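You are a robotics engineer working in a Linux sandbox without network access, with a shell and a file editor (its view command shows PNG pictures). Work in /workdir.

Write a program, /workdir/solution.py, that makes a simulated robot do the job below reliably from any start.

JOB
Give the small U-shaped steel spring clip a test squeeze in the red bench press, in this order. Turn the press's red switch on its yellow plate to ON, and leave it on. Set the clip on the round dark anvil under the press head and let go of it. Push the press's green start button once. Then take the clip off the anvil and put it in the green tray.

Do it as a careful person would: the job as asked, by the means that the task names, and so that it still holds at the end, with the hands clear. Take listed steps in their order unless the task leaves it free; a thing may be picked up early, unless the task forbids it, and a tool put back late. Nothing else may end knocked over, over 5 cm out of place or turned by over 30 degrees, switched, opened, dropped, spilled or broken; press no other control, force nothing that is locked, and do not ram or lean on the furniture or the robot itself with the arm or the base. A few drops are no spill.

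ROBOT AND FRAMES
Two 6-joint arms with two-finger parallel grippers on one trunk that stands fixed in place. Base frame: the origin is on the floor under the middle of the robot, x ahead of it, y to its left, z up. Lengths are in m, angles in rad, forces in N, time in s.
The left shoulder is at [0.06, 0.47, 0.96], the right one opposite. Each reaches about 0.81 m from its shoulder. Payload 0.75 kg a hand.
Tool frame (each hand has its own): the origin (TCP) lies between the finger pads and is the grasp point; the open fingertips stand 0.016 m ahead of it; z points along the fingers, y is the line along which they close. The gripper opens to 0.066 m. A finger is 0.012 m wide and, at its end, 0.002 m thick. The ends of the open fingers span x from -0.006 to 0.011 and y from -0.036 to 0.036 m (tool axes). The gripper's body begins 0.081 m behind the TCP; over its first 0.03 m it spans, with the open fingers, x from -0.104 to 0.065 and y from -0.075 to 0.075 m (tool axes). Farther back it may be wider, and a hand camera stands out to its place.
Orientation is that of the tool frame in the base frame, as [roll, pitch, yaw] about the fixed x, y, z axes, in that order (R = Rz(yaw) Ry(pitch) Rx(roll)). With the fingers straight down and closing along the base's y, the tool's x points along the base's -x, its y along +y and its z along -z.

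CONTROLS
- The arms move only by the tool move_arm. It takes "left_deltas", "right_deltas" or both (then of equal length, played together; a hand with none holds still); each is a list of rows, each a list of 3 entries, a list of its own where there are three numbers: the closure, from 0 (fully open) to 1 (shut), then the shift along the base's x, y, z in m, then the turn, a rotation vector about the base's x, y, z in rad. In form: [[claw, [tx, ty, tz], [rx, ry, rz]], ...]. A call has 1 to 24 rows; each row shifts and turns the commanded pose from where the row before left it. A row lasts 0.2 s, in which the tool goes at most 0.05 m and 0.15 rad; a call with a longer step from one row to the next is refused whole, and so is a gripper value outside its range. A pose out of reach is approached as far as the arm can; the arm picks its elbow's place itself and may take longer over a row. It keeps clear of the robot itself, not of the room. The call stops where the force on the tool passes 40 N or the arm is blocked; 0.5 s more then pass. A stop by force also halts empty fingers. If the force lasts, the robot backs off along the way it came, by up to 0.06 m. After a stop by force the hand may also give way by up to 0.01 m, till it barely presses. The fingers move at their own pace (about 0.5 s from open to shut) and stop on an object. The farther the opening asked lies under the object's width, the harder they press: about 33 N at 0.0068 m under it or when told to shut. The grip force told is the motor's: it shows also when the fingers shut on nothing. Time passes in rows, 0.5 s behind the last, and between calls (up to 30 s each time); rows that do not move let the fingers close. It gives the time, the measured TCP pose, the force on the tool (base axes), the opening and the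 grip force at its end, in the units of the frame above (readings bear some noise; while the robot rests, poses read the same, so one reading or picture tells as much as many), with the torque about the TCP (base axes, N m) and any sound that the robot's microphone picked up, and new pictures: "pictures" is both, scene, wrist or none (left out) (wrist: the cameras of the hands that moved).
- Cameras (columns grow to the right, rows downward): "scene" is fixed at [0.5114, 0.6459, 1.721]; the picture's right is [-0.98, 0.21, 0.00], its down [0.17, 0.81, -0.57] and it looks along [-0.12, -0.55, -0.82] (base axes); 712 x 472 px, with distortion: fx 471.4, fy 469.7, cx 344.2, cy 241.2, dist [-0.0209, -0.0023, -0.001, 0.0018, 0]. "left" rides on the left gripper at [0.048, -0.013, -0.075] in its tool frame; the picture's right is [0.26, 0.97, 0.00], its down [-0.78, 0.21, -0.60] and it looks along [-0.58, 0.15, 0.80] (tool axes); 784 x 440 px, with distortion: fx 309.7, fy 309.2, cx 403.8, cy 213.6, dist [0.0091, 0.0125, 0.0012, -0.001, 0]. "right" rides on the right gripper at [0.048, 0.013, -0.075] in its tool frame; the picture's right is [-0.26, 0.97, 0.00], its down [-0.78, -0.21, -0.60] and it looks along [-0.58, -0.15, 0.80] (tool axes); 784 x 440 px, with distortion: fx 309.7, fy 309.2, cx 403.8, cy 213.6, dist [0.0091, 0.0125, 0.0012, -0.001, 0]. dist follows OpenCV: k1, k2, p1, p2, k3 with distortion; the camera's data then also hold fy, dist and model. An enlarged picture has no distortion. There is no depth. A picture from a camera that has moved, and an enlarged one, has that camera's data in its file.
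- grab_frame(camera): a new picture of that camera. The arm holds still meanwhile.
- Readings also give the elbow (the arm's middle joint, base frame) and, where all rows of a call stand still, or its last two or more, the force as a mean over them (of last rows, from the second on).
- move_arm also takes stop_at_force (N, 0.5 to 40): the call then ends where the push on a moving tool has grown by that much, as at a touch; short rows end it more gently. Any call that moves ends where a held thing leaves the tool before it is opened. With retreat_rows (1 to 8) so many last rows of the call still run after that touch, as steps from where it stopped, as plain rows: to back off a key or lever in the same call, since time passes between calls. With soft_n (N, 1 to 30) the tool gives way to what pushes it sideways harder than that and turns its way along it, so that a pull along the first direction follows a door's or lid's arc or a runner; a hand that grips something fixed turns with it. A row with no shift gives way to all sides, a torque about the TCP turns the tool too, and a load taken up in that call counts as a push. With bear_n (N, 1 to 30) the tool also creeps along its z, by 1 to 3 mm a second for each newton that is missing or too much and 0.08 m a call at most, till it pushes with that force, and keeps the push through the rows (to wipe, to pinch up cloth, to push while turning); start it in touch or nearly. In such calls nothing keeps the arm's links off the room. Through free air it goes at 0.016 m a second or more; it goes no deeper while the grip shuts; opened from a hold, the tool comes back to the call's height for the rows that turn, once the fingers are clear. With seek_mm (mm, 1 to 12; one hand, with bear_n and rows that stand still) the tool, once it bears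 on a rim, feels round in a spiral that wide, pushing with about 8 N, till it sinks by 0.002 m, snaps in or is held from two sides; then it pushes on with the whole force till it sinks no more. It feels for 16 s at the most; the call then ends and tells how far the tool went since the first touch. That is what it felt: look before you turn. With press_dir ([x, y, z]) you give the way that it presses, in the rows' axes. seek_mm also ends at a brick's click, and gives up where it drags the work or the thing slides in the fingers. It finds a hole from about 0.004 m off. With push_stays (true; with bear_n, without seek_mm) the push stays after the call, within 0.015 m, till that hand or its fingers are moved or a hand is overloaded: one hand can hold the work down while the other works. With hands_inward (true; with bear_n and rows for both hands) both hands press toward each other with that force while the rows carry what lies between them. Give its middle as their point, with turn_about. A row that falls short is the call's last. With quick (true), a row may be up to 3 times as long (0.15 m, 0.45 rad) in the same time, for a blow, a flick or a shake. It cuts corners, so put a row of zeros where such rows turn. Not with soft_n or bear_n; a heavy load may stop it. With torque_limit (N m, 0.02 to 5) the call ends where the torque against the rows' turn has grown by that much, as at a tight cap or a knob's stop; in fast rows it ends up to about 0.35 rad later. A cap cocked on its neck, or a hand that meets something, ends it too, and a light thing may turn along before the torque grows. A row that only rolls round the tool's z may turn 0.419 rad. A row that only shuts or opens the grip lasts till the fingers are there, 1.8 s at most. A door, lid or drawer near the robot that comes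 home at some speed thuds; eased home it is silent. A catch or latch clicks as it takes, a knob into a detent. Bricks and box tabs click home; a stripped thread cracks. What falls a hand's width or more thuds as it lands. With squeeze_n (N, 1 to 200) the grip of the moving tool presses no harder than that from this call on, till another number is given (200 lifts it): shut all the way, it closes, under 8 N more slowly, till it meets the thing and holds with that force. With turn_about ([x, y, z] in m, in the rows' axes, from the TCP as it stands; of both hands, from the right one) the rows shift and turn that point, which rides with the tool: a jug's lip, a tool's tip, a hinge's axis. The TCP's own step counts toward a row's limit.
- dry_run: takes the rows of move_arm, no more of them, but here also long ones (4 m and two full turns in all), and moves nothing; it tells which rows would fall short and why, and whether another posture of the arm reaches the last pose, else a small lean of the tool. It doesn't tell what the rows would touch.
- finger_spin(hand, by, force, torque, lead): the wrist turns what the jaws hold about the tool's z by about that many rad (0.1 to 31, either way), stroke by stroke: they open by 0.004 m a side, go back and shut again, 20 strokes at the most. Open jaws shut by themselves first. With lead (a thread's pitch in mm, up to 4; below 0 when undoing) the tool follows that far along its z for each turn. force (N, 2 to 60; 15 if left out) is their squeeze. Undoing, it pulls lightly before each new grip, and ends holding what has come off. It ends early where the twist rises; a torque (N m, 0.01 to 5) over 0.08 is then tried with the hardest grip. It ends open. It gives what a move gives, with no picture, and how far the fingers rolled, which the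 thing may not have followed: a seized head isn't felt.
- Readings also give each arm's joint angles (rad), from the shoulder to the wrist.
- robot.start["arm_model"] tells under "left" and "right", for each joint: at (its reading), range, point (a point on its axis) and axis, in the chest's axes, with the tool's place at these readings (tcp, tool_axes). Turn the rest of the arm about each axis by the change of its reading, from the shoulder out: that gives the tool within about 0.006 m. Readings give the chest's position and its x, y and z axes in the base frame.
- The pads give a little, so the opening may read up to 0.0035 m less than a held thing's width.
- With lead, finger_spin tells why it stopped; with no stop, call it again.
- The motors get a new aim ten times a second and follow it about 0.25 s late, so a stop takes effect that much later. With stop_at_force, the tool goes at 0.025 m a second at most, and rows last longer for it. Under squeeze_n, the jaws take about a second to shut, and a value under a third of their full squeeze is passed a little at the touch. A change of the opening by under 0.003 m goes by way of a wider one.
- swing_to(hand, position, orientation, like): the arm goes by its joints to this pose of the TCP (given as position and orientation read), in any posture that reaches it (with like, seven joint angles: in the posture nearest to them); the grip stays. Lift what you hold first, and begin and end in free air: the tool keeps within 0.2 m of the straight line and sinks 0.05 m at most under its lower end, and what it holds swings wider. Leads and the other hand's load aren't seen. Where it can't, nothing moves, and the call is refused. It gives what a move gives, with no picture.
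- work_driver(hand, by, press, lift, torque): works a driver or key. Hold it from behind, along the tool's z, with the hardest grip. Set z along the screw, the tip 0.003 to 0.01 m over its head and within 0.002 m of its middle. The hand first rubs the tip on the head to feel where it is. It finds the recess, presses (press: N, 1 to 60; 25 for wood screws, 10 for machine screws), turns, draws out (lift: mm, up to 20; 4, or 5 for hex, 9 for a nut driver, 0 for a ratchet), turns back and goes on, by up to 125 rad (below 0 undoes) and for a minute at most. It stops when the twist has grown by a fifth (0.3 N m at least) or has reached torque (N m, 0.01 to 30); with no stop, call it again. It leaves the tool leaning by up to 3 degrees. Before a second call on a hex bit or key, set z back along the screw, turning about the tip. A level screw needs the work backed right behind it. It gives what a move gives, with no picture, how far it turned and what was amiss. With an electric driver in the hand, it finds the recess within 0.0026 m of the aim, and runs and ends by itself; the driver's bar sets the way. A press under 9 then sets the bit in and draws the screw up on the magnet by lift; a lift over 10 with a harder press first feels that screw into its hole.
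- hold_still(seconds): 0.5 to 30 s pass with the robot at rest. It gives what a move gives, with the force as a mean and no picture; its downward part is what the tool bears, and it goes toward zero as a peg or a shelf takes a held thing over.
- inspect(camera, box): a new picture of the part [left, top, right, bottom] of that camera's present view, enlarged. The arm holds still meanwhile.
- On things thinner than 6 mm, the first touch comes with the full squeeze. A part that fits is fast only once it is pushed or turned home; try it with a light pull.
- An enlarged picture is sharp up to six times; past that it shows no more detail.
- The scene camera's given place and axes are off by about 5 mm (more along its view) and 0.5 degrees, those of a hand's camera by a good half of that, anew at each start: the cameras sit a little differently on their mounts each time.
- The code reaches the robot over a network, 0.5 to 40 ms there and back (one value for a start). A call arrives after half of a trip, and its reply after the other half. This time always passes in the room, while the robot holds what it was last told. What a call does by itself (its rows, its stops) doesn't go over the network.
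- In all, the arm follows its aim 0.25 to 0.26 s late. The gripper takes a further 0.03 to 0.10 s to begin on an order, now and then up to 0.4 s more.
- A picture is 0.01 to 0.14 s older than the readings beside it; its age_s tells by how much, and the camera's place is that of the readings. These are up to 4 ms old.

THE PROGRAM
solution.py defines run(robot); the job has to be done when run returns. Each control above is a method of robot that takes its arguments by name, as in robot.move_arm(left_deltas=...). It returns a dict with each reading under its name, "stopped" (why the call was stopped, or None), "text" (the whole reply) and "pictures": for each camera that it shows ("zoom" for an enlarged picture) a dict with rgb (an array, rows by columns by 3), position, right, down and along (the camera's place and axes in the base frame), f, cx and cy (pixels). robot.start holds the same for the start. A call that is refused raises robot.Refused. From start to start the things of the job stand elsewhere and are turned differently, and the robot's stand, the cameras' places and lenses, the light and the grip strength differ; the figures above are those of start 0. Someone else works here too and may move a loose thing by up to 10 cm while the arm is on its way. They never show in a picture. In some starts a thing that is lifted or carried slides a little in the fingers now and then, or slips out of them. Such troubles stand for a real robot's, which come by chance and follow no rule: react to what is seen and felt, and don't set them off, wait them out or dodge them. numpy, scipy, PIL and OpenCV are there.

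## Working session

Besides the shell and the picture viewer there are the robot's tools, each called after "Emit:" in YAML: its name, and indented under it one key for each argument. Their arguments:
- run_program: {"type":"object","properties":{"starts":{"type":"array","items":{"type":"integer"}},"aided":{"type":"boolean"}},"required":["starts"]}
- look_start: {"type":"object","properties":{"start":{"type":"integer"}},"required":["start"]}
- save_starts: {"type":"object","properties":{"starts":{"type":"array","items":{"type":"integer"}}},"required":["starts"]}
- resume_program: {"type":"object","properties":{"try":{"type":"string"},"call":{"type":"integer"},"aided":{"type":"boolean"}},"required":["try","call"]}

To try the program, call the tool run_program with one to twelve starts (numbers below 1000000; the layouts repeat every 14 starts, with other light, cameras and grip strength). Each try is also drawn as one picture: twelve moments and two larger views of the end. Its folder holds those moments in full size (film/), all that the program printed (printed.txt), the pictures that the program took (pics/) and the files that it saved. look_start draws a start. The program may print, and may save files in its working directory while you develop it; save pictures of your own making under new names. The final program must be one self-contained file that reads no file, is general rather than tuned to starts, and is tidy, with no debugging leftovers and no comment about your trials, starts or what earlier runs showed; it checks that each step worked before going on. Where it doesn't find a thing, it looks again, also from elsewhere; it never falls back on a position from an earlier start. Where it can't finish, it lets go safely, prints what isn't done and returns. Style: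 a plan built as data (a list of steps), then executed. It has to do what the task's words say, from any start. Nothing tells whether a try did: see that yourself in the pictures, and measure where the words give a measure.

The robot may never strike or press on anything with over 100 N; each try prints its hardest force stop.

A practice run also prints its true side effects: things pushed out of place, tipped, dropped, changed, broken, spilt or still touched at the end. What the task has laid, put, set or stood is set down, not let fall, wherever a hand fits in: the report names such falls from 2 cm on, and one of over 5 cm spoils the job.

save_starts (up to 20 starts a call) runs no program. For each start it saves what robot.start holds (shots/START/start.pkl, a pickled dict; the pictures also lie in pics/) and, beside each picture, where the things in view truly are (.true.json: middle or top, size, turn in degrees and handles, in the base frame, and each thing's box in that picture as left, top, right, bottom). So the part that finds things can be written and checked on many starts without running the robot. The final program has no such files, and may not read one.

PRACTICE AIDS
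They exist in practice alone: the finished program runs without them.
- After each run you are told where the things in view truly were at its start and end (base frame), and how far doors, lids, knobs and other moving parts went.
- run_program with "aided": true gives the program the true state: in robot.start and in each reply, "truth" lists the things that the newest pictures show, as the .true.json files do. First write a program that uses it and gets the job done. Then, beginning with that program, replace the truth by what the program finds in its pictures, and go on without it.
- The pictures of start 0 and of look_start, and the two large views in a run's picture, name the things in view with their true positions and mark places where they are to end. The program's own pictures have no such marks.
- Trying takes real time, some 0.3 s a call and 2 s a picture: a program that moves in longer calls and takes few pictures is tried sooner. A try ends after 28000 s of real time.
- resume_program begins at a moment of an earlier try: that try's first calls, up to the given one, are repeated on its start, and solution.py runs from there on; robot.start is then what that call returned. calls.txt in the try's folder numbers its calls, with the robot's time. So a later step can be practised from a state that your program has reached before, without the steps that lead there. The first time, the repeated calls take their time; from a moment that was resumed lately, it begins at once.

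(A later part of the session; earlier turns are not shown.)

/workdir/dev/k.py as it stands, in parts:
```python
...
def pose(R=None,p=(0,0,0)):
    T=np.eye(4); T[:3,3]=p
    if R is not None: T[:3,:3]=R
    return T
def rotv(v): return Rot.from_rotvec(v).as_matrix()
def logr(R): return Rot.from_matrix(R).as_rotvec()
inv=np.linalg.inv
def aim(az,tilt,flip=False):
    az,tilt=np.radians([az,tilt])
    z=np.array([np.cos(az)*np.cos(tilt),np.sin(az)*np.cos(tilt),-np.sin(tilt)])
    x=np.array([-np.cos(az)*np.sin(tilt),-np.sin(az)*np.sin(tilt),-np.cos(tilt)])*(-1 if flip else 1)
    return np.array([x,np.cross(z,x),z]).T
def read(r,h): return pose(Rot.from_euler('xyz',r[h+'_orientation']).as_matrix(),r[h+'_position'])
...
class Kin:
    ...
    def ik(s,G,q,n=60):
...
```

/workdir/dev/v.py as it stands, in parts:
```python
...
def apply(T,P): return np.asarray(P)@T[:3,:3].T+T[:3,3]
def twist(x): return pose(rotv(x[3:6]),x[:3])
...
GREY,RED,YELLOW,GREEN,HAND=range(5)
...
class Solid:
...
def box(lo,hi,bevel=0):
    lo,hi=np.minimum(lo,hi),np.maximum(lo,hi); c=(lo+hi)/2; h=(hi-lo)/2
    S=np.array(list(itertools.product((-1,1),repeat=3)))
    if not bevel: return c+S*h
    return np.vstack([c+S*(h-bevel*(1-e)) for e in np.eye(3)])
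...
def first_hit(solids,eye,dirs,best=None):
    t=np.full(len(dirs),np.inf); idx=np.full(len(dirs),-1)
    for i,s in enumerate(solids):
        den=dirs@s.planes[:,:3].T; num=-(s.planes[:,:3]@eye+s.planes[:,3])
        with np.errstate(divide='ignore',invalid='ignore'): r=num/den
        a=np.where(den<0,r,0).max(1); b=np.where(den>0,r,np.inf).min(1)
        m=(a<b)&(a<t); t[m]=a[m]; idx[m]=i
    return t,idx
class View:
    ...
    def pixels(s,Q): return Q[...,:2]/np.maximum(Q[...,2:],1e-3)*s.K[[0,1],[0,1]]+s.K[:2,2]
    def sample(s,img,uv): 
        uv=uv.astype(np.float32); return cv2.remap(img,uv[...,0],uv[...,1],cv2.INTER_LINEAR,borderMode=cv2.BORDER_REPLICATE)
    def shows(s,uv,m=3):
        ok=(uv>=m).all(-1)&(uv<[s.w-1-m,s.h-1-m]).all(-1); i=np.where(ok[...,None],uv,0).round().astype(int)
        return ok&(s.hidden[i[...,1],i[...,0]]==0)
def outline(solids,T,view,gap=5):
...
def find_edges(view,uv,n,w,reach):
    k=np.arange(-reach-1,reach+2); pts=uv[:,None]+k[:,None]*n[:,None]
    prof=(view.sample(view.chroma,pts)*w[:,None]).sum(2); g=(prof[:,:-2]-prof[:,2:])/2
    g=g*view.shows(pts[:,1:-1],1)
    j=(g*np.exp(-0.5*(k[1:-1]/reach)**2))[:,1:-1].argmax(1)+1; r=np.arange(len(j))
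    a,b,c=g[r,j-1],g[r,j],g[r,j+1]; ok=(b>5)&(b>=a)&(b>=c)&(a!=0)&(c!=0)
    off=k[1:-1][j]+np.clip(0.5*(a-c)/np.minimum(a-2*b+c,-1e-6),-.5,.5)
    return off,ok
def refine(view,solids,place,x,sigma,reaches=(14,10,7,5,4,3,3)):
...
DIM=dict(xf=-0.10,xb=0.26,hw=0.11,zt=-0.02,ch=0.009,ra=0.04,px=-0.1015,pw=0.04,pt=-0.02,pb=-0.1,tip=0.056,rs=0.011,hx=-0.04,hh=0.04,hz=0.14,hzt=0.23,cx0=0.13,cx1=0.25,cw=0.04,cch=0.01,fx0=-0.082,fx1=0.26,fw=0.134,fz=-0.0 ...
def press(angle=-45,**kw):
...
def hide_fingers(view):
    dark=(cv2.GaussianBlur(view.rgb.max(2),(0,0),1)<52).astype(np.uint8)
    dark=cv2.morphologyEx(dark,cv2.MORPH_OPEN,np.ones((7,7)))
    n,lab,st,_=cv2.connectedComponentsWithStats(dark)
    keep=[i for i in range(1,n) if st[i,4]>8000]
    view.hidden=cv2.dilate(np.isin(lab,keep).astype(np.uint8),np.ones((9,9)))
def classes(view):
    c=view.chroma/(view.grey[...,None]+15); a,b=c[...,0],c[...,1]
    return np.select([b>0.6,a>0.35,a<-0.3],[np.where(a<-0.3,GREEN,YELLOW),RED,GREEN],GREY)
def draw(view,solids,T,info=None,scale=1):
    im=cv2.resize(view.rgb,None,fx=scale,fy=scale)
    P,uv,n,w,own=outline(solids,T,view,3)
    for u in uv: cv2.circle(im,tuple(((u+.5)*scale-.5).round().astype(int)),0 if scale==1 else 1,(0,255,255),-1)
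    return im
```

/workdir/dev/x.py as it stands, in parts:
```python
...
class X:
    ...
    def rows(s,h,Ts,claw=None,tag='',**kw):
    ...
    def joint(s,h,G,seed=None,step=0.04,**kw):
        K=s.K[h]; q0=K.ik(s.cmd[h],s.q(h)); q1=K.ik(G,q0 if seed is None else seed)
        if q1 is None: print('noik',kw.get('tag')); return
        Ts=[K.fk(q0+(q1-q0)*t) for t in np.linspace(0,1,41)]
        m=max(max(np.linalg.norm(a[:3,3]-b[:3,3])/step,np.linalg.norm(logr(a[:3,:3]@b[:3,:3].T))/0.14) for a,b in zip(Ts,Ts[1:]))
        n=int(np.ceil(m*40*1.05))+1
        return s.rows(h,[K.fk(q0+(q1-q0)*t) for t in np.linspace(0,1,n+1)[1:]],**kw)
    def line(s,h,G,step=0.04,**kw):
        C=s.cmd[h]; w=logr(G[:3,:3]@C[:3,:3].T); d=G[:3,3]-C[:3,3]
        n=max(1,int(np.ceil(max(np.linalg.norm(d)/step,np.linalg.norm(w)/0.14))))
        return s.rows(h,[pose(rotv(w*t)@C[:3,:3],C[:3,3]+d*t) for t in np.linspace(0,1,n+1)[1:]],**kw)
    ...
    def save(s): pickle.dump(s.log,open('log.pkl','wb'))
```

```bash
cd /workdir; cat >> dev/v.py <<'E'
def swivel(view,solids,T,span=0.14):
    """rotation of the camera under which the model's colours agree best with the picture"""
    uv=np.mgrid[-40:view.w+40:9,-40:view.h+40:9].reshape(2,-1).T
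    rays=np.c_[(uv-view.K[:2,2])/view.f,np.ones(len(uv))]
    col=np.array([s.colour for s in solids]+[GREY])[first_hit(solids,inv(T)[:3,3],rays@T[:3,:3])[1]]
    seen=classes(view); share=np.bincount(col,minlength=5)+40.0
    w=share[col]**-0.5
    def score(v):
        p=view.pixels(rays@rotv(v).T); ok=view.shows(p); i=p[ok].round().astype(int); c=seen[i[:,1],i[:,0]]; m=col[ok]
        return (w[ok]*(m==c)*(m!=GREY)).sum()-(np.maximum(w[ok],share[c]**-0.5)*(m!=c)).sum()*0.7
    g=np.linspace(-span,span,13); best=max(([a,b,0] for a in g for b in g),key=score)
    for step in (span/6,span/12,span/24):
        for _ in range(2): best=max((best+step*np.array(d)*[.5,.5,1] for d in itertools.product((-1,0,1),repeat=3)),key=score)
    return best
E
cat > dev/fit1.py <<'E'
import sys,pickle,time; sys.path.insert(0,'/workdir/dev')
from v import *; from k import *
np.set_printoptions(precision=1,suppress=True,linewidth=170)
M=press(); out={}
for run in sys.argv[1:]:
    log=pickle.load(open(f'runs/{run}/log.pkl','rb')); a=[t for t in log[0][3]['truth'] if t['name']=='rivet anvil'][0]['top']
    res=[]
    for i,(tag,h,cmd,r) in enumerate(log):
        if tag not in('u','f'): continue
        t0=time.time(); v=View(r['pictures'][h]); hide_fingers(v); T0=inv(v.pose)@pose(None,a)
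        w=swivel(v,M,T0); T1=pose(rotv(w))@T0
        x,sh,n,info=refine(v,M,lambda x:twist(x)@T1,np.zeros(6),[.012]*3+[.04]*3)
        T=twist(x)@T1; C=pose(None,a)@inv(T); D=C@inv(v.pose); tcp=read(r,h)
        res.append((i,h,T,sh,n))
        if run==sys.argv[1]: print(i,h,tag,'%.2f'%sh,n,'dp',((D@tcp)[:3,3]-tcp[:3,3])*1000,'rot',np.degrees(logr(D[:3,:3])),'track',(tcp[:3,3]-cmd[:3,3])*1000,'%.1f'%(time.time()-t0))
        cv2.imwrite(f'/tmp/f_{run}_{i}.png',draw(v,M,T)[...,::-1])
    pickle.dump(res,open(f'runs/{run}/fit.pkl','wb'))
E
python3 dev/fit1.py 005_start2 005_start16 005_start9
cat > dev/mont.py <<'E'
import sys; from PIL import Image
cols=int(sys.argv[1]); sc=float(sys.argv[2]); ims=[Image.open(f).convert('RGB') for f in sys.argv[3:]]
w=int(max(i.size[0] for i in ims)*sc);h=int(max(i.size[1] for i in ims)*sc)
M=Image.new('RGB',(w*cols,h*((len(ims)+cols-1)//cols)))
for k,i in enumerate(ims): M.paste(i.resize((int(i.size[0]*sc),int(i.size[1]*sc)),Image.LANCZOS),((k%cols)*w,(k//cols)*h))
M.save('/tmp/v.png')
E
```

```text
4 right u 0.70 274 dp [4.4 2.4 1.4] rot [-1.6 -3.  -0. ] track [-2.5 -2.5  8.5] 1.4
6 right u 0.66 304 dp [3.3 3.4 5.4] rot [-1.5 -2.6  1. ] track [-2.9 -1.2  8.3] 1.4
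8 right u 0.65 313 dp [1.9 5.1 5. ] rot [-1.1 -3.5  0.9] track [-1.7 -4.6  2. ] 1.4
10 right u 0.65 232 dp [2.1 2.9 2.6] rot [-2.1 -2.2  1.6] track [-1.2 -0.5 -1.9] 1.4
12 right u 0.69 421 dp [-0.3  8.3  7.1] rot [-0.9 -3.1  1.9] track [-2.4 -5.5  2.4] 1.5
14 right u 0.59 338 dp [-1.3  8.8  6.4] rot [-0.7 -3.1  1.9] track [-2.8 -6.5  2.3] 1.3
16 right u 0.76 289 dp [4.9 2.4 1.5] rot [-1.6 -3.   0.2] track [ -1.2   0.5 -10.6] 1.4
18 right u 0.65 233 dp [-2.6 -1.8 -0. ] rot [-2.9 -1.2  1.2] track [ 0.3 -0.1 -2. ] 1.3
20 right u 0.68 312 dp [3.8 3.4 5.2] rot [-1.5 -2.6  1.1] track [-1.9 -4.7  3.1] 1.1
25 right f 0.69 248 dp [-3.9  9.2  7.1] rot [-0.9 -3.   0.9] track [-3.  -1.1  7.4] 1.4
27 right f 0.66 184 dp [-1.4  6.7  5.8] rot [-1.3 -2.7  0.9] track [-3.7 -3.7  3.4] 1.3
29 right f 0.55 175 dp [1.3 6.4 7.9] rot [-1.2 -1.3  1.2] track [-4.4 -4.   2.4] 1.3
31 right f 0.59 172 dp [-2.   8.6  6.1] rot [-2.8 -2.5  1. ] track [-3.5 -3.6  1.6] 1.3
33 right f 0.68 182 dp [-1.8  7.7  5.1] rot [-1.5 -2.9  0.9] track [ 1.1  0.1 -8.4] 0.8
35 right f 0.43 132 dp [0.8 3.6 7. ] rot [ 2.7 -0.4  2.8] track [-2.2 -5.2  2.2] 1.3
37 right f 0.35 106 dp [0.7 5.7 4.9] rot [ 1.3 -1.2  2.2] track [-1.1 -2.  -7.4] 1.4
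39 right f 0.64 255 dp [-1.2  6.7 11.3] rot [-0.6 -2.1  0.7] track [-2.2 -3.9  1.4] 1.4
41 right f 0.70 161 dp [-0.9  5.3  3.5] rot [-2.1 -2.6  0.8] track [-0.1  1.3 -7.4] 1.1
43 right f 0.57 181 dp [1.  7.1 7.8] rot [-1.6 -1.5  1.1] track [-2.3 -4.2  1.9] 1.1
45 right f 0.59 208 dp [-1.7  8.5 10.6] rot [-0.6 -2.2  1.1] track [ 1.5  2.4 -7.4] 1.2
48 left u 0.78 197 dp [2.  3.1 2.6] rot [ 0.6 -1.8  0.9] track [-1.4  3.3  1.8] 1.3
50 left u 0.75 226 dp [0.7 3.2 7.1] rot [ 0.8 -1.1  0.3] track [-2.8  1.6  4.7] 1.2
52 left u 0.65 160 dp [3.6 0.6 0.7] rot [ 0.8 -1.3  0.5] track [-3.7  2.3  0.9] 1.2
54 left u 0.64 248 dp [-0.1 -3.2  4.7] rot [-0.  -1.6  0.5] track [-0.7  2.3  4. ] 1.1
56 left u 0.65 257 dp [-3.2 -4.5  5.3] rot [-0.3 -1.6  0.3] track [-1.4  3.4  0.2] 1.3
58 left u 0.74 178 dp [-1.4  2.   3.7] rot [ 0.7 -1.8  0.5] track [ -2.    1.  -18.6] 1.1
60 left u 0.60 142 dp [ 0.4  3.1 -0.5] rot [ 0.9 -1.3  1.2] track [-2.4  2.1  1. ] 1.3
62 left u 0.81 219 dp [0.5 3.5 6.8] rot [ 0.9 -1.2  0.2] track [  0.6   0.2 -13.5] 1.3
64 left u 0.81 204 dp [2.1 2.9 2.3] rot [ 0.6 -1.8  0.8] track [  2.5  -1.3 -12.6] 1.2
```

```bash
cd /workdir; python3 dev/mont.py 2 1 /tmp/f_005_start2_{12,25,31,35,37,52}.png
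```

```text
(no output)
```

View /tmp/v.png

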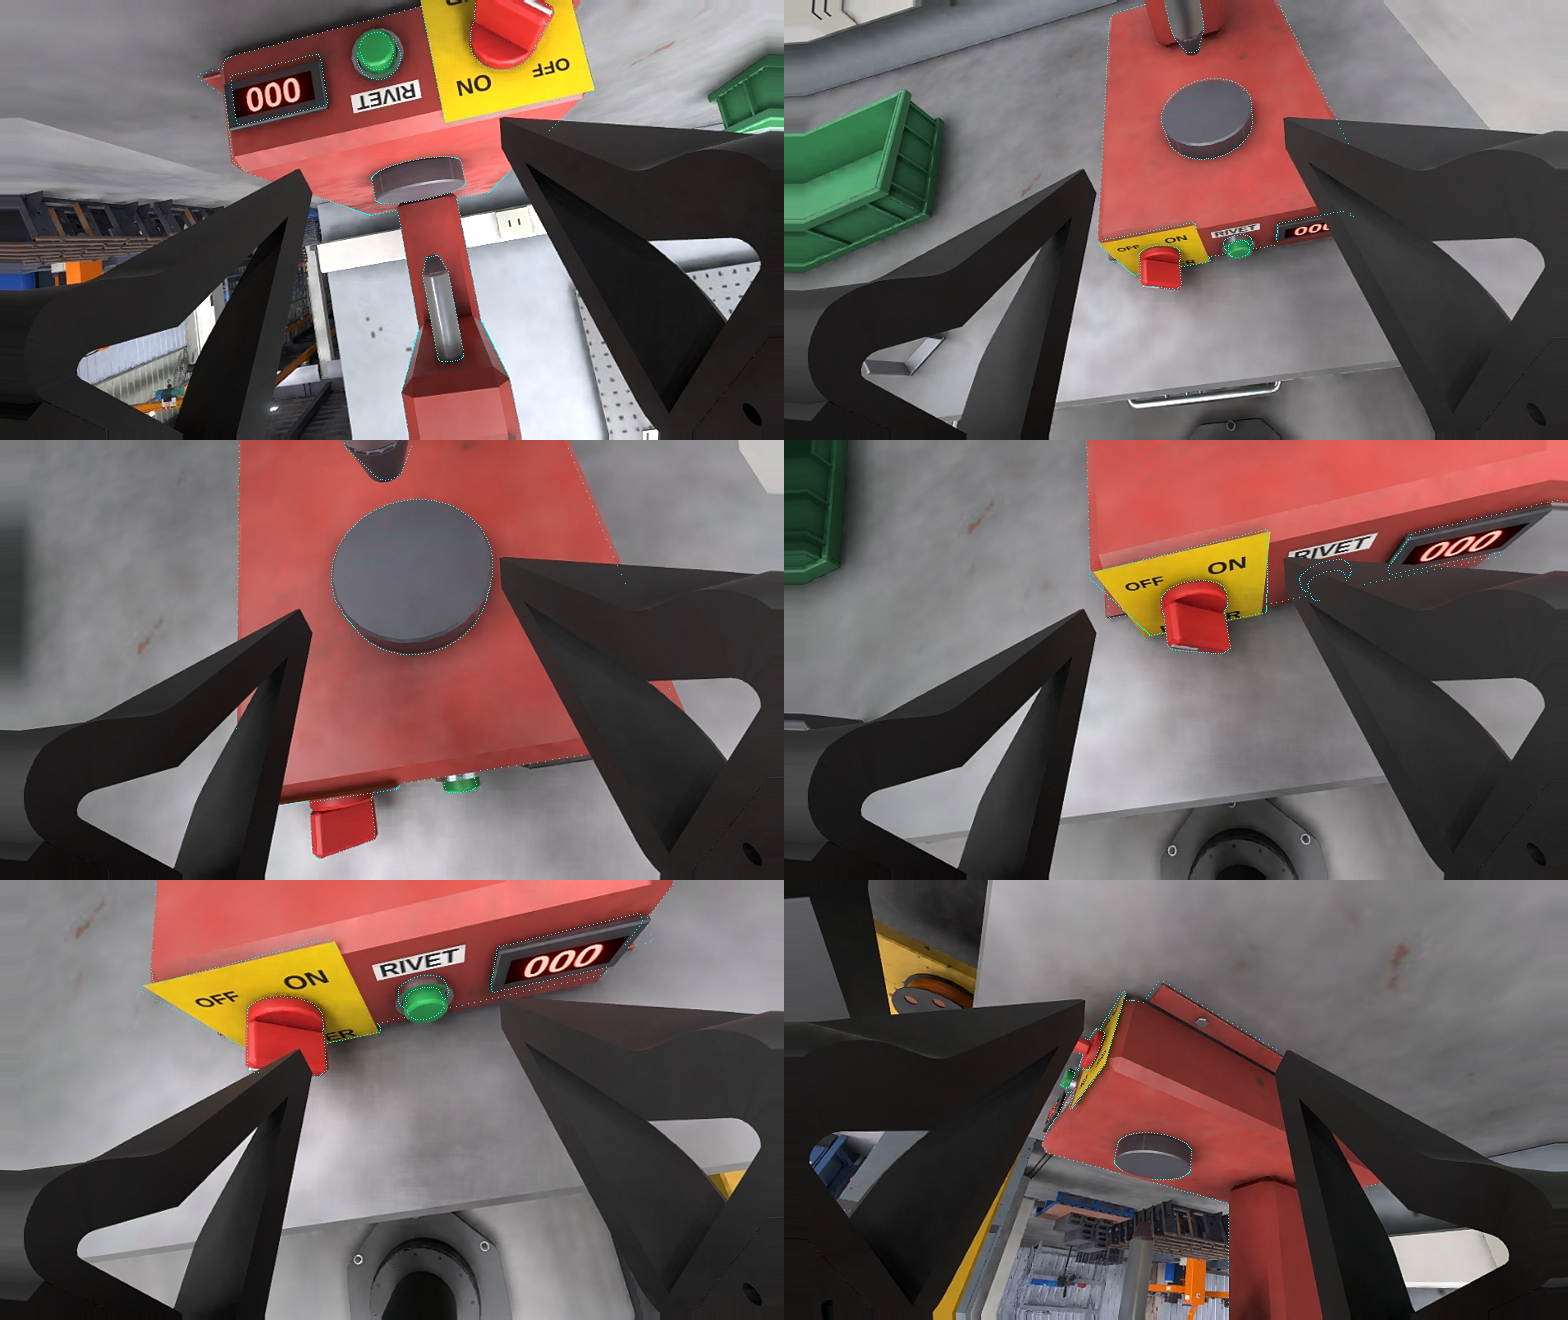

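```bash
cd /workdir; cat >> dev/v.py <<'E'
FD=dict(t0=-0.0045,t1=0.008,tz=0.016,ti=0.0,to=0.002,a0=-0.019,a1=0.023,ai=0.004,ao=0.016,bi=0.004,bo=0.016)
def fingers(w,**kw):
    d=type('D',(),{**FD,**kw})
    P=np.array([[d.t0,d.ti,d.tz],[d.t0,d.to,d.tz],[d.t1,d.ti,d.tz],[d.t1,d.to,d.tz],[d.a0,d.ai,-.025],[d.a0,d.ao,-.025],[d.a1,d.bi,-.025],[d.a1,d.bo,-.025]])+[0,w/2,0]
    return [Solid(P*[1,s,1],HAND) for s in(1,-1)]
def hide_hand(view,T,w):
    m=np.zeros((view.h,view.w),np.uint8)
    P=np.vstack([box([-.006,0,.017],[.01,.003,.016]),box([-.028,.003,-.035],[.032,.027,-.05]),box([-.02,.008,-.06],[.02,.03,-.062])])+[0,w/2,0]
    for s in(1,-1): cv2.fillConvexPoly(m,cv2.convexHull(view.pixels(apply(T,P*[1,s,1])).round().astype(np.int32)),1)
    view.hidden=cv2.dilate(m,np.ones((15,15)))
E
cat > dev/shape.py <<'E'
from v import *
def locate(solids,P,own):
    out=[]
    for p,o in zip(P,own):
        s=solids[o]; a=s.edges[:,0]; b=s.edges[:,1]; t=np.clip(((p-a)*(b-a)).sum(1)/((b-a)**2).sum(1),0,1)
        k=np.linalg.norm(a+t[:,None]*(b-a)-p,axis=1).argmin()
        out.append((o,np.abs(s.points-a[k]).sum(1).argmin(),np.abs(s.points-b[k]).sum(1).argmin(),t[k]))
    return out
def solve(make,dims,free,views,sig,reach,finder,prior=0.003):
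    M=make(**dims); Md=[make(**{**dims,k:dims[k]+1e-5}) for k in free]
    off=np.cumsum([0]+[len(s.points) for s in M]); V=np.vstack([s.points for s in M]); Vd=[np.vstack([s.points for s in m]) for m in Md]
    H=np.eye(len(free))/prior**2; g=np.zeros(len(free)); back=[]; sh=[]
    for e in views:
        v,T0,x=e; T=twist(x)@T0
        P,uv,n,w,own=outline(M,T,v); o,ok=finder(v,uv,n,w,reach,P); tgt=uv+o[:,None]*n
        L=np.array(locate(M,P,own)); ia=(off[L[:,0].astype(int)]+L[:,1]).astype(int); ib=(off[L[:,0].astype(int)]+L[:,2]).astype(int); t=L[:,3:]
        f=lambda V,x:((v.pixels(apply(twist(x)@T0,V[ia]*(1-t)+V[ib]*t))-tgt)*n).sum(1)
        r=f(V,x); A=np.array([(f(u,x)-r)/1e-5 for u in Vd]).T; B=np.array([(f(V,x+1e-5*k)-r)/1e-5 for k in np.eye(6)]).T
        W=ok/(1+(r/(reach/2.5))**2)**2*0.25; sh.append((ok&(abs(r)<1)).mean())
        Hb=inv(B.T@(W[:,None]*B)+np.diag(sig**-2.)); Hab=A.T@(W[:,None]*B); gb=B.T@(W*r)+x/sig**2
        H+=A.T@(W[:,None]*A)-Hab@Hb@Hab.T; g+=A.T@(W*r)-Hab@Hb@gb; back.append((Hb,Hab,gb))
    d=-np.linalg.solve(H,g)
    for e,(Hb,Hab,gb) in zip(views,back): e[2]=e[2]-Hb@(gb+Hab.T@d)
    for k,u in zip(free,d): dims[k]+=u
    print('share %.3f'%np.mean(sh),flush=True); return dims
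E
cat > dev/fit2.py <<'E'
import sys,pickle; sys.path.insert(0,'/workdir/dev')
from shape import *; from k import read
views=[]
for run in ('005_start2','005_start16','005_start9'):
    log=pickle.load(open(f'runs/{run}/log.pkl','rb'))
    for i,h,T,sh,n in pickle.load(open(f'runs/{run}/fit.pkl','rb')):
        r=log[i][3]; v=View(r['pictures'][h]); hide_hand(v,inv(v.pose)@read(r,h),r[h+'_gripper_width']); views.append([v,T,np.zeros(6)])
    del log
for run,a in {'002_start15':(0.41,-0.02),'003_start8':(0.56,-0.07),'003_start16':(0.51,-0.12)}.items():
    for o in pickle.load(open(f'runs/{run}/out.pkl','rb'))[:2]:
        v=View(o['pictures']['zoom']); T=inv(v.pose)@pose(None,[*a,.96]); T=pose(rotv(swivel(v,press(),T,0.02)))@T
        x=refine(v,press(),lambda x:twist(x)@T,np.zeros(6),[.01]*6)[0]; views.append([v,twist(x)@T,np.zeros(6)])
dims=dict(DIM); free=[k for k in DIM if k not in('rc','fz','hw')]
for reach in (8,6,5,4,4,3,3,3):
    solve(press,dims,free,views,np.array([.02]*3+[.06]*3),reach,lambda v,uv,n,w,r,P:find_edges(v,uv,n,w,r))
print({k:round(float(u),4) for k,u in dims.items()})
M=press(**dims)
for j in (4,14,15,87,88,89): v,T,x=views[j]; im=draw(v,M,twist(x)@T); im[v.hidden>0]//=2; cv2.imwrite(f'/tmp/g{j}.png',im[...,::-1])
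E
time python3 dev/fit2.py
```

```text
share 0.672
share 0.866
share 0.881
share 0.873
share 0.873
share 0.851
share 0.854
share 0.853
{'xf': -0.1007, 'xb': 0.2603, 'hw': 0.11, 'zt': -0.0192, 'ch': 0.0086, 'ra': 0.0396, 'px': -0.1014, 'pw': 0.0397, 'pt': -0.0209, 'pb': -0.0993, 'tip': 0.0556, 'rs': 0.011, 'hx': -0.0402, 'hh': 0.04, 'hz': 0.1405, 'hzt': 0.2316, 'cx0': 0.13, 'cx1': 0.2512, 'cw': 0.0399, 'cch': 0.0104, 'fx0': -0.0789, 'fx1': 0.2614, 'fw': 0.1317, 'fz': -0.097, 'rb': 0.0106, 'bx': -0.1119, 'rk': 0.0182, 'kx': -0.1086, 'dy': -0.0702, 'dz': -0.0581, 'dw': 0.0309, 'dh': 0.0145, 'dx': -0.1039, 'rc': 0.055, 'bt': 0.0052, 'bl': 0.0186, 'bar': -0.1319}
real	1m43.922s
user	1m43.864s
sys	0m1.327s
```

```bash
cd /workdir; python3 - <<'E'
import re
s=open('dev/v.py').read()
s=re.sub(r"DIM=dict\(.*\)\n","DIM=dict(xf=-0.1005,xb=0.26,hw=0.11,zt=-0.0195,ch=0.0085,ra=0.0397,px=-0.1014,pw=0.0397,pt=-0.021,pb=-0.099,tip=0.0558,rs=0.011,hx=-0.04,hh=0.04,hz=0.14,hzt=0.231,cx0=0.13,cx1=0.251,cw=0.04,cch=0.01,fx0=-0.079,fx1=0.261,fw=0.132,fz=-0.097,rb=0.0106,bx=-0.112,rk=0.018,kx=-0.1085,dy=-0.07,dz=-0.058,dw=0.031,dh=0.0145,dx=-0.104,rc=0.055,bt=0.005,bl=0.0185,bar=-0.132)\n",s)
s+='''
def finger_edges(view,uv,n,w,reach,P):
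    k=np.arange(-reach-1,reach+2); pts=uv[:,None]+k[:,None]*n[:,None]
    prof=view.sample(view.grey,pts); g=(prof[:,2:]-prof[:,:-2])/2
    g=g*(prof[:,:-2]<110)
    j=(g*np.exp(-0.5*(k[1:-1]/reach)**2))[:,1:-1].argmax(1)+1; r=np.arange(len(j))
    a,b,c=g[r,j-1],g[r,j],g[r,j+1]; ok=(b>8)&(b>=a)&(b>=c)&(P[:,2]>-0.0245)
    return k[1:-1][j]+np.clip(0.5*(a-c)/np.minimum(a-2*b+c,-1e-6),-.5,.5),ok
'''
open('dev/v.py','w').write(s)
E
cat > dev/fit3.py <<'E'
import sys,pickle; sys.path.insert(0,'/workdir/dev')
from shape import *; from k import read
np.set_printoptions(precision=1,suppress=True,linewidth=170)
views=[]
for s in range(20):
    r=pickle.load(open(f'shots/{s}/start.pkl','rb'))
    for h in('left','right'):
        v=View(r['pictures'][h]); views.append([v,inv(v.pose)@read(r,h),np.zeros(6)])
dims=dict(FD); free=[k for k in FD if k not in('ti',)]
for reach in (25,20,15,10,8,6,5,4,4,3,3,3):
    solve(lambda **k:fingers(0.066,**k),dims,free if reach<20 else ['t1'],views,np.array([.002]*3+[.004]*3),reach,finger_edges,0.002)
print({k:round(float(u),4) for k,u in dims.items()})
X=np.array([e[2] for e in views]); print((X*1000)[:8], (X*1000).mean(0),(X*1000).std(0))
M=fingers(0.066,**dims)
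for j in (0,1,2,3): v,T,x=views[j]; im=draw(v,M,twist(x)@T,scale=2)[180:600,400:1250]; cv2.imwrite(f'/tmp/g{j}.png',im[...,::-1])
E
time python3 dev/fit3.py; python3 dev/mont.py 2 0.8 /tmp/g{0,1,2,3}.png
```

```text
share 0.061
share 0.075
share 0.087
share 0.327
share 0.478
share 0.620
share 0.632
share 0.633
share 0.633
share 0.632
share 0.631
share 0.632
{'t0': -0.0017, 't1': 0.0082, 'tz': 0.0168, 'ti': 0.0, 'to': 0.0018, 'a0': -0.0163, 'a1': 0.0166, 'ai': 0.0039, 'ao': 0.016, 'bi': 0.004, 'bo': 0.02}
[[-0.5 -2.   2.6  0.2 -1.5 -1.8]
 [-1.5  0.1 -1.8 -0.5 -0.5 -2.5]
 [ 0.8  2.3  2.7 -1.4  0.1 -2.4]
 [-5.6  0.3  2.2  0.  -3.3 -0.7]
 [-0.9 -0.2  0.3  2.2 -1.  -2.9]
 [-1.1 -0.7  0.6 -0.6 -1.2 -3.2]
 [-2.9  0.5 -0.8  0.1 -1.4 -0.2]
 [-2.2  1.5 -1.4  0.5  0.7 -3.7]] [-0.7 -0.  -0.  -0.1 -0.6 -0.5] [1.9 1.5 2.8 1.3 1.2 2.3]
real	0m12.862s
user	0m12.747s
sys	0m0.645s
```

View /tmp/v.png

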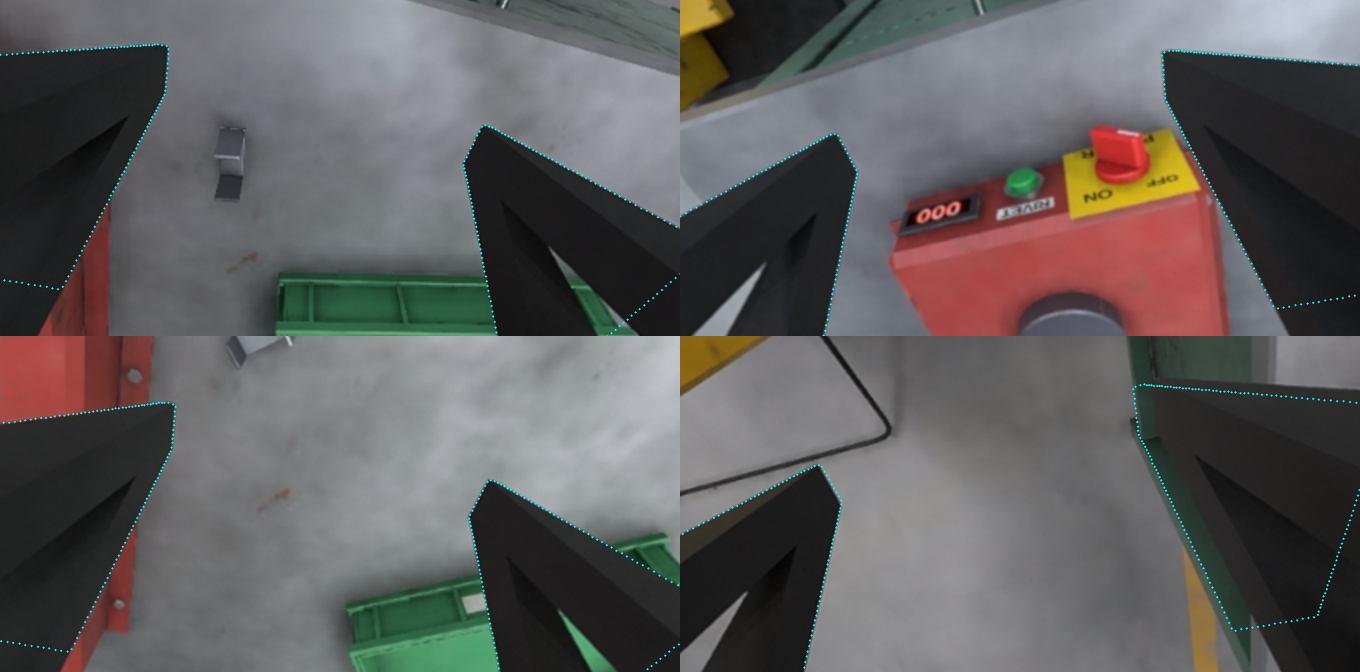

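```bash
cd /workdir; sed -i "s/^FD=.*/FD=dict(t0=-0.002,t1=0.008,tz=0.0167,ti=0.0,to=0.0018,a0=-0.0165,a1=0.0165,ai=0.004,ao=0.016,bi=0.004,bo=0.02)/" dev/v.py
cat > dev/fit4.py <<'E'
import sys,pickle,time; sys.path.insert(0,'/workdir/dev')
from v import *; from k import *
np.set_printoptions(precision=1,suppress=True,linewidth=170)
M=press()
def mount(views,T0):
    v=views[0]; g=v.grey; v.grey=np.percentile([u.grey for u in views],75,axis=0).astype(np.float32); hid=v.hidden; v.hidden=hid*0
    x=np.zeros(6); sig=np.array([.002]*3+[.004]*3); F=fingers(0.066)
    for reach in (25,20,15,10,8,6,5,4,4,3,3,3):
        P,uv,n,w,own=outline(F,twist(x)@T0,v); o,ok=finger_edges(v,uv,n,w,reach,P); tgt=uv+o[:,None]*n
        f=lambda x:((v.pixels(apply(twist(x)@T0,P))-tgt)*n).sum(1)
        r=f(x); B=np.array([(f(x+1e-5*k)-r)/1e-5 for k in np.eye(6)]).T; W=ok/(1+(r/(reach/2.5))**2)**2*0.1
        x=x-np.linalg.solve(B.T@(W[:,None]*B)+np.diag(sig**-2.),B.T@(W*r)+x/sig**2)
    v.grey=g; v.hidden=hid; print('mount',x*1000,(ok&(abs(r)<1)).mean()); return twist(x)@T0
data={}
for run in sys.argv[1:]:
    log=pickle.load(open(f'runs/{run}/log.pkl','rb')); a=[t for t in log[0][3]['truth'] if t['name']=='rivet anvil'][0]['top']
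    fits=pickle.load(open(f'runs/{run}/fit.pkl','rb'))
    for hand in('right','left'):
        K=Kin(log[0][3],hand); fs=[f for f in fits if f[1]==hand]; vs=[View(log[f[0]][3]['pictures'][hand]) for f in fs]
        Tct=mount(vs,inv(vs[0].pose)@read(log[fs[0][0]][3],hand)); D=[]
        for (i,h,T1,_,_),v in zip(fs,vs):
            r=log[i][3]; hide_hand(v,Tct,0.066)
            x,sh,n,info=refine(v,M,lambda x:twist(x)@T1,np.zeros(6),[.012]*3+[.04]*3)
            Tt=pose(None,a)@inv(twist(x)@T1)@Tct; Tr=read(r,h); q=np.array(r[h+'_joint angles'])[J]; q0=K.ik(Tr,q); qt=K.ik(Tt,q0); qc=K.ik(log[i][2],q0)
            D.append(dict(Tt=Tt,Tr=Tr,q=q0,qc=qc,sh=sh,H=info[-1],Tct=Tct,f=r[h+'_ft_force'],t=r[h+'_ft_torque']))
            if run!=sys.argv[3]: print(i,'%.2f'%sh,n,'dp',(Tt[:3,3]-Tr[:3,3])*1000,'rot',np.degrees(logr(Tt[:3,:3]@Tr[:3,:3].T)),'dq',np.degrees(qt-q0),'q',np.degrees(q0).round().astype(int),'lag',np.degrees(q0-qc))
        data[run,hand]=(K,D)
pickle.dump(data,open('dev/cal.pkl','wb'))
E
python3 dev/fit4.py 005_start2 005_start16 005_start9
```

```text
mount [-1.2 -0.6  0.8  0.6 -0.5 -3.1] 0.6515151515151515
4 0.96 332 dp [3.5 1.3 0.6] rot [-1.8 -3.   0.1] dq [ 1.4  0.7 -0.6 -3.6  0.3  0.9] q [64  5 79 -9 90 63] lag [ 0.2 -1.3  0.1 -0.1  0.1 -0.1]
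6 0.91 361 dp [3.1 2.3 2. ] rot [-1.8 -3.1  1. ] dq [ 1.3  0.6 -0.5 -3.7  0.4  0.9] q [ 63   7  94 -18  70  67] lag [ 0.1 -1.3  0.1  0.5  0.3 -0.6]
8 0.92 403 dp [2.1 4.  3.5] rot [-1.3 -3.5  1. ] dq [ 1.3  0.7 -0.4 -3.8  0.3  0.8] q [ 71  20  79 -31  80  90] lag [ 0.1 -1.4  1.9 -0.2 -0.9 -0. ]
10 0.92 306 dp [2.1 2.1 0.2] rot [-2.  -2.3  1.5] dq [ 1.3  0.6 -0.3 -3.7  0.1  1.1] q [ 53 -13 121 -15  46  30] lag [-0.4  0.3 -0.4  1.6  0.8 -1.6]
12 0.82 451 dp [1.1 7.8 5.5] rot [-1.1 -3.2  1.8] dq [ 1.3  0.7 -0.5 -3.9  0.5  1. ] q [ 70   6 109 -51  58  95] lag [-0.1 -1.7  1.8 -0.  -1.  -0.6]
14 0.81 435 dp [0.8 7.8 4.7] rot [-1.  -3.3  1.9] dq [ 1.1  0.8 -0.5 -3.9  0.5  0.9] q [ 73  18  98 -51  59  97] lag [-0.1 -1.9  2.4 -0.3 -1.2 -0.2]
16 0.93 325 dp [3.3 1.4 0.6] rot [-1.8 -3.1  0.2] dq [ 1.4  0.7 -0.6 -3.6  0.4  1. ] q [64  7 80 -9 90 63] lag [ 0.2  0.8  1.  -0.  -0.4 -0.3]
18 0.86 258 dp [ 0.8 -1.8 -1.8] rot [-2.9 -1.2  1.3] dq [ 1.3  0.5 -0.6 -3.4  0.7  0.9] q [ 34  -9 110  11  63 -30] lag [-0.8  1.2 -1.1  1.3  1.8 -1. ]
20 0.94 367 dp [2.9 2.5 1.9] rot [-1.7 -3.   1.1] dq [ 1.3  0.6 -0.4 -3.6  0.3  0.9] q [ 62   7  95 -19  69  67] lag [-0.2 -1.5  1.4  0.2 -0.7 -0.8]
25 0.83 271 dp [-1.5  9.3  9. ] rot [-1.  -3.2  1.1] dq [ 1.2  1.  -1.1 -3.2  1.2  0.3] q [ 73   5 104 -69  68 -80] lag [ 0.3 -0.3 -1.9  2.6  1.8 -2.8]
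27 0.82 196 dp [0.5 7.7 7.6] rot [-1.5 -2.8  1.1] dq [ 1.2  0.9 -1.2 -3.1  1.3  0.3] q [ 65   9 100 -55  61 -90] lag [ 0.3 -0.2 -1.1  1.9  2.5 -2.2]
29 0.78 214 dp [0.9 7.8 7. ] rot [-2.  -2.5  1.1] dq [ 1.2  1.  -1.4 -2.9  1.4 -0.1] q [ 59  13  96 -55  56 -94] lag [ 0.3 -0.3 -0.7  1.9  2.4 -2.1]
31 0.77 189 dp [-0.2  8.3  6.6] rot [-2.3 -2.8  1.1] dq [ 1.4  1.  -1.2 -3.5  1.6  0.4] q [ 56  17  93 -55  53 -96] lag [ 0.2 -0.1 -0.9  2.1  2.5 -2.2]
33 0.79 177 dp [0.9 8.  7. ] rot [-1.7 -2.9  1.1] dq [ 1.2  1.  -1.3 -3.2  1.3  0.2] q [ 65  11 100 -55  60 -91] lag [-0.2  1.8 -1.7  2.   1.8 -2.7]
35 0.92 176 dp [-0.   8.3  7.5] rot [-0.9 -2.4  1.8] dq [ 0.8  0.5 -0.9 -2.6  0.5 -0.3] q [ 72  21  96 -61  62 -78] lag [-0.1 -0.5 -0.5  2.5  1.5 -2.7]
37 0.78 186 dp [1.7 7.6 6.2] rot [-0.4 -2.3  2.5] dq [ 0.6  0.1 -0.1 -3.1 -0.5  0.2] q [ 69  14 109 -59  56 -77] lag [-0.   1.4 -1.3  2.4  1.8 -2.7]
39 0.86 293 dp [-0.6  8.1 10.1] rot [-1.3 -3.   0.7] dq [ 1.1  1.1 -1.8 -3.   1.4 -0.3] q [ 69  23  80 -60  80 -82] lag [-0.2 -0.1 -1.   1.9  1.5 -1.8]
41 0.79 151 dp [1.3 5.8 5.1] rot [-2.2 -2.6  0.9] dq [ 1.4  1.  -1.1 -3.6  1.4  0.7] q [  58    2  103  -42   53 -113] lag [ 0.4  2.  -1.9  1.1  3.  -1.3]
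43 0.80 219 dp [1.  7.6 7.1] rot [-2.  -2.5  1.2] dq [ 1.1  0.9 -1.3 -2.9  1.2 -0.2] q [ 59  13  96 -55  55 -95] lag [-0.1 -0.1 -1.   2.4  2.1 -2.9]
45 0.84 260 dp [-1.1  9.2  9.8] rot [-1.  -2.9  1.2] dq [ 1.1  0.8 -1.2 -2.9  1.1 -0.2] q [ 72   7 104 -69  67 -80] lag [-0.3  1.8 -2.1  2.5  1.2 -2.9]
mount [-0.8 -0.6  0.1  1.6 -0.2 -2.9] 0.6381909547738693
48 0.94 214 dp [1.2 0.3 0.7] rot [ 0.4 -1.8  1.3] dq [ 0.8 -0.4  0.5 -2.  -0.7  1.8] q [55  8 73 -2 90 15] lag [-0.5 -0.4  0.1  0.8  0.7 -0.2]
50 0.87 232 dp [ 0.6 -0.3  1.5] rot [ 0.3 -1.3  0.6] dq [ 0.6 -0.2  0.2 -1.8 -0.4  1.5] q [54 11 85 -1 64  4] lag [-0.1 -0.8  0.3  0.6  0.3 -0.3]
52 0.89 183 dp [2.2 1.8 1.1] rot [ 0.8 -1.   0.5] dq [ 0.2 -0.1 -0.2 -1.5 -0.   0.9] q [ 43  17  77  11  69 -30] lag [-0.3 -0.6  0.7  1.   0.4 -0.7]
54 0.94 285 dp [-0.9 -3.8  2.5] rot [-0.4 -1.6  0.5] dq [ 0.9  0.2 -0.2 -2.1 -0.1  2.1] q [ 69  17  83 -25  62  58] lag [-0.2 -0.8  0.5  0.4 -0.1 -0.5]
56 0.88 294 dp [-1.1 -5.5  3.2] rot [-0.9 -1.8  0.1] dq [ 0.8  0.4 -0.5 -1.9 -0.1  1.8] q [ 76  27  76 -41  71  87] lag [ 0.  -0.9  1.4 -0.1 -0.6 -0.1]
58 0.98 199 dp [ 0.2 -1.2  1.4] rot [ 0.5 -1.8  0.7] dq [ 0.8 -0.2  0.1 -2.  -0.4  1.9] q [58 23 73 -4 77 28] lag [ 0.   1.5  1.   0.3 -0.4 -0.4]
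60 0.88 144 dp [ 1.2  1.5 -1.1] rot [ 1.1 -1.1  0.9] dq [ 0.4 -0.4  0.6 -1.7 -0.9  1.1] q [ 33  24  66  18  80 -59] lag [-0.3  0.1 -0.3  0.7  1.3 -0.1]
62 0.94 213 dp [ 0.2 -0.1  1.8] rot [ 0.5 -1.4  0.6] dq [ 0.7 -0.3  0.1 -2.  -0.3  1.7] q [53 13 85  0 64  3] lag [-0.5  1.5  0.   1.2  0.3 -1. ]
64 0.95 220 dp [ 1.5 -0.2  0.5] rot [ 0.5 -1.8  1.1] dq [ 0.8 -0.2  0.3 -2.  -0.6  1.6] q [55  9 73 -2 90 15] lag [-0.4  1.4  0.3  0.6 -0.  -0.3]
mount [ 2.4  0.6 -0.2  0.4  1.  -2. ] 0.6515151515151515
4 0.87 309 dp [3.4 1.2 1.6] rot [-1.9 -2.9  0. ] dq [ 1.4  0.8 -1.  -3.6  0.8  0.8] q [64  5 79 -9 91 63] lag [ 0.3 -0.9 -0.2 -0.1  0.3  0.2]
6 0.87 350 dp [2.8 2.5 2.6] rot [-1.8 -3.   1. ] dq [ 1.4  0.7 -0.6 -3.6  0.6  0.9] q [ 63   7  94 -18  70  68] lag [ 0.2 -1.2  0.3  0.3  0.  -0.3]
8 0.86 378 dp [1.9 3.9 3.2] rot [-1.4 -3.6  0.9] dq [ 1.3  0.7 -0.4 -3.9  0.4  1. ] q [ 71  20  79 -31  80  91] lag [ 0.3 -1.5  1.8 -0.5 -0.6  0.1]
10 0.83 286 dp [2.1 2.3 0.6] rot [-2.1 -2.4  1.4] dq [ 1.5  0.6 -0.3 -4.   0.3  1.4] q [ 53 -13 121 -15  46  31] lag [-0.2  0.3 -0.2  1.1  0.5 -1. ]
12 0.81 447 dp [0.8 7.7 5.7] rot [-1.2 -3.3  1.8] dq [ 1.3  0.8 -0.5 -3.8  0.7  1. ] q [ 70   6 109 -51  58  94] lag [-0.2 -1.9  1.6  0.2 -0.8 -0.8]
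14 0.73 402 dp [0.6 7.7 4.9] rot [-1.  -3.3  1.9] dq [ 1.1  0.8 -0.5 -3.9  0.5  0.9] q [ 73  18  98 -51  59  98] lag [-0.  -1.8  2.3 -0.2 -1.  -0. ]
16 0.87 309 dp [3.3 1.2 1.1] rot [-1.9 -3.   0.2] dq [ 1.4  0.7 -0.8 -3.6  0.6  0.9] q [64  7 80 -9 90 63] lag [ 0.4  0.8  0.9 -0.3 -0.5  0. ]
18 0.85 250 dp [ 0.6 -1.7 -1.6] rot [-3.1 -1.3  1.2] dq [ 1.5  0.4 -0.6 -3.7  0.7  1.1] q [ 34  -9 111  11  63 -30] lag [-0.8  1.1 -0.9  1.5  2.  -0.9]
20 0.83 339 dp [2.9 2.4 2.4] rot [-1.8 -3.   1. ] dq [ 1.4  0.6 -0.5 -3.7  0.5  1. ] q [ 62   6  95 -19  69  67] lag [-0.1 -1.6  1.5  0.2 -0.6 -0.3]
25 0.79 258 dp [-1.7  9.1  9.7] rot [-0.9 -3.1  1.2] dq [ 1.2  0.8 -1.  -3.1  1.   0.1] q [ 73   5 104 -69  68 -79] lag [ 0.3 -0.2 -2.   2.5  2.1 -2.8]
27 0.77 182 dp [0.6 7.3 7.5] rot [-1.4 -2.9  1.3] dq [ 1.2  0.7 -0.9 -3.3  1.   0.4] q [ 65   9 101 -55  61 -90] lag [ 0.  -0.2 -0.9  2.   2.4 -2.3]
29 0.75 200 dp [0.9 7.7 7.3] rot [-1.8 -2.5  1.2] dq [ 1.1  0.9 -1.3 -2.8  1.2 -0.1] q [ 59  13  96 -55  56 -94] lag [ 0.2 -0.4 -0.7  2.1  2.5 -2.3]
31 0.77 194 dp [-0.1  8.3  7.1] rot [-2.2 -2.6  1.2] dq [ 1.4  0.9 -1.3 -3.1  1.5 -0. ] q [ 56  17  93 -55  53 -96] lag [ 0.3 -0.3 -0.7  2.2  2.5 -2.3]
33 0.77 173 dp [0.7 7.4 7.5] rot [-1.6 -2.6  1.3] dq [ 1.1  0.8 -1.1 -2.9  1.1 -0.1] q [ 65  11 100 -55  60 -91] lag [-0.2  1.8 -2.   2.1  2.  -2.7]
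35 0.85 166 dp [-0.1  8.8  7.8] rot [-0.9 -2.3  1.8] dq [ 0.9  0.5 -1.1 -2.4  0.6 -0.5] q [ 71  21  96 -61  62 -78] lag [-0.3 -0.9 -0.1  2.6  1.4 -2.9]
37 0.70 170 dp [1.7 7.3 6.2] rot [-0.3 -2.3  2.6] dq [ 0.6 -0.   0.1 -3.2 -0.7  0.3] q [ 69  13 109 -59  56 -77] lag [ 0.2  0.9 -0.9  2.3  2.  -2.7]
39 0.86 301 dp [-0.9  8.2  9.8] rot [-1.2 -3.   0.8] dq [ 1.1  1.  -1.7 -3.   1.2 -0.1] q [ 69  23  79 -60  80 -83] lag [-0.2  0.  -1.4  1.9  1.9 -2.3]
41 0.74 134 dp [1.1 5.8 5.6] rot [-2.1 -2.6  1. ] dq [ 1.4  0.9 -1.1 -3.4  1.3  0.6] q [  57    3  102  -41   53 -113] lag [ 0.3  2.1 -2.3  1.6  3.6 -1.9]
43 0.75 197 dp [1.  7.9 7.3] rot [-1.9 -2.4  1.3] dq [ 1.1  0.9 -1.4 -2.7  1.2 -0.4] q [ 59  13  96 -55  55 -95] lag [-0.1 -0.6 -0.3  2.4  1.8 -2.8]
45 0.86 270 dp [-1.5  9.6 10. ] rot [-0.9 -2.9  1.4] dq [ 1.2  0.8 -1.2 -2.9  1.  -0.1] q [ 73   7 104 -69  68 -79] lag [-0.1  1.8 -1.7  2.3  1.4 -2.6]
mount [ 0.3 -1.7 -2.4  1.1  0.4 -0.3] 0.6715686274509803
48 0.94 224 dp [ 1.3 -0.1  0.5] rot [ 0.3 -1.4  1.1] dq [ 0.6 -0.2  0.2 -1.6 -0.5  1.5] q [55  7 73 -2 90 15] lag [-0.5 -0.7  0.3  0.8  0.5 -0.2]
50 0.90 234 dp [ 0.3 -0.   1.9] rot [ 0.3 -1.   0.3] dq [ 0.4 -0.2 -0.  -1.3 -0.1  1. ] q [54 11 85 -1 64  4] lag [-0.1 -0.8  0.3  0.9  0.5 -0.5]
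52 0.90 187 dp [2.3 1.7 1.3] rot [ 0.9 -0.7  0.2] dq [ 0.1  0.1 -0.5 -1.3  0.4  0.6] q [ 43  17  77  10  69 -29] lag [-0.2 -0.6  1.1  0.9  0.  -0.4]
54 0.94 284 dp [-0.5 -4.1  2.2] rot [-0.6 -1.4  0.2] dq [ 0.7  0.2 -0.2 -1.7 -0.4  1.6] q [ 69  17  83 -25  61  57] lag [-0.3 -0.9  0.7  0.5 -0.3 -0.6]
56 0.89 285 dp [-1.3 -5.3  3.2] rot [-1.  -1.6 -0.2] dq [ 0.7  0.2 -0.2 -1.6 -0.4  1.6] q [ 76  27  76 -41  70  87] lag [ 0.1 -0.9  1.5 -0.4 -0.7  0.1]
58 0.97 203 dp [ 0.3 -1.1  1.1] rot [ 0.2 -1.4  0.5] dq [ 0.6 -0.2  0.2 -1.5 -0.5  1.4] q [58 23 73 -4 77 28] lag [ 0.   1.2  1.3  0.3 -0.6 -0. ]
60 0.87 145 dp [ 1.4  1.5 -1. ] rot [ 1.3 -0.9  0.6] dq [ 0.4 -0.1 -0.  -1.8 -0.2  1.1] q [ 33  24  66  18  80 -59] lag [-0.5 -0.   0.1  0.9  1.1 -0.2]
62 0.93 220 dp [0.3 0.1 1.8] rot [ 0.4 -1.   0.3] dq [ 0.5 -0.2 -0.  -1.4 -0.1  1.1] q [53 13 85  0 64  3] lag [-0.8  1.4  0.3  1.4  0.2 -1.4]
64 0.95 216 dp [1.7 0.  0.3] rot [ 0.3 -1.3  0.9] dq [ 0.5 -0.1  0.2 -1.5 -0.5  1.3] q [55  9 74 -2 89 15] lag [-0.8  1.3  0.7  0.7 -0.3 -0.9]
mount [-2.8 -0.  -3.7  0.8 -1.1 -1.5] 0.6650246305418719
mount [ 2.  -0.3  1.6  1.4  0.9 -1.8] 0.6294416243654822
```

```bash
cd /workdir; cat > solution.py <<'E'
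import sys; sys.path.insert(0,'/workdir/dev')
from x import *
def run(robot):
    x=X(robot); T={t['name']:t for t in robot.start['truth']}; a=np.array(T['rivet anvil']['top'])
    x.joint('left',pose(aim(0,90),[0.28,0.36,1.15]))
    h='right'
    x.joint(h,pose(aim(0,60),a+[-0.26,0,0.12]))
    x.joint(h,pose(rotv(aim(0,60)[:,2]*-1.57)@aim(0,60),a+[-0.26,0,0.12]))
    x.joint(h,pose(aim(0,45,1),a+[-0.26,0,0.12]))
    G=pose(aim(0,40,1),a+[-0.17,0,0.08]); x.joint(h,G,tag='a')
    for i in range(3): x.last=robot.hold_still(seconds=1); x.log.append(('hold',h,G,x.last))
    for ax in range(6):
        for k in [1,2,3,4,5,6,5,4,3,2,1,0,-1,-2,-3,-4,-5,-6,-5,-4,-3,-2,-1,0]:
            d=np.zeros(6); d[ax]=k*(0.003 if ax<3 else 0.012)
            x.rows(h,[pose(rotv(d[3:])@G[:3,:3],G[:3,3]+d[:3])],tag=f'ax{ax}')
    for d in ([0,0,.05],[0,0,0],[-.05,0,0],[0,0,0],[0,.05,0],[0,0,0],[0,-.05,0],[0,0,0],[0,0,-.04],[0,0,0]):
        x.line(h,pose(G[:3,:3],G[:3,3]+d),step=0.015,tag='big'); x.rows(h,[x.cmd[h]],tag='big')
    x.save()
E
```

```text
(no output)
```

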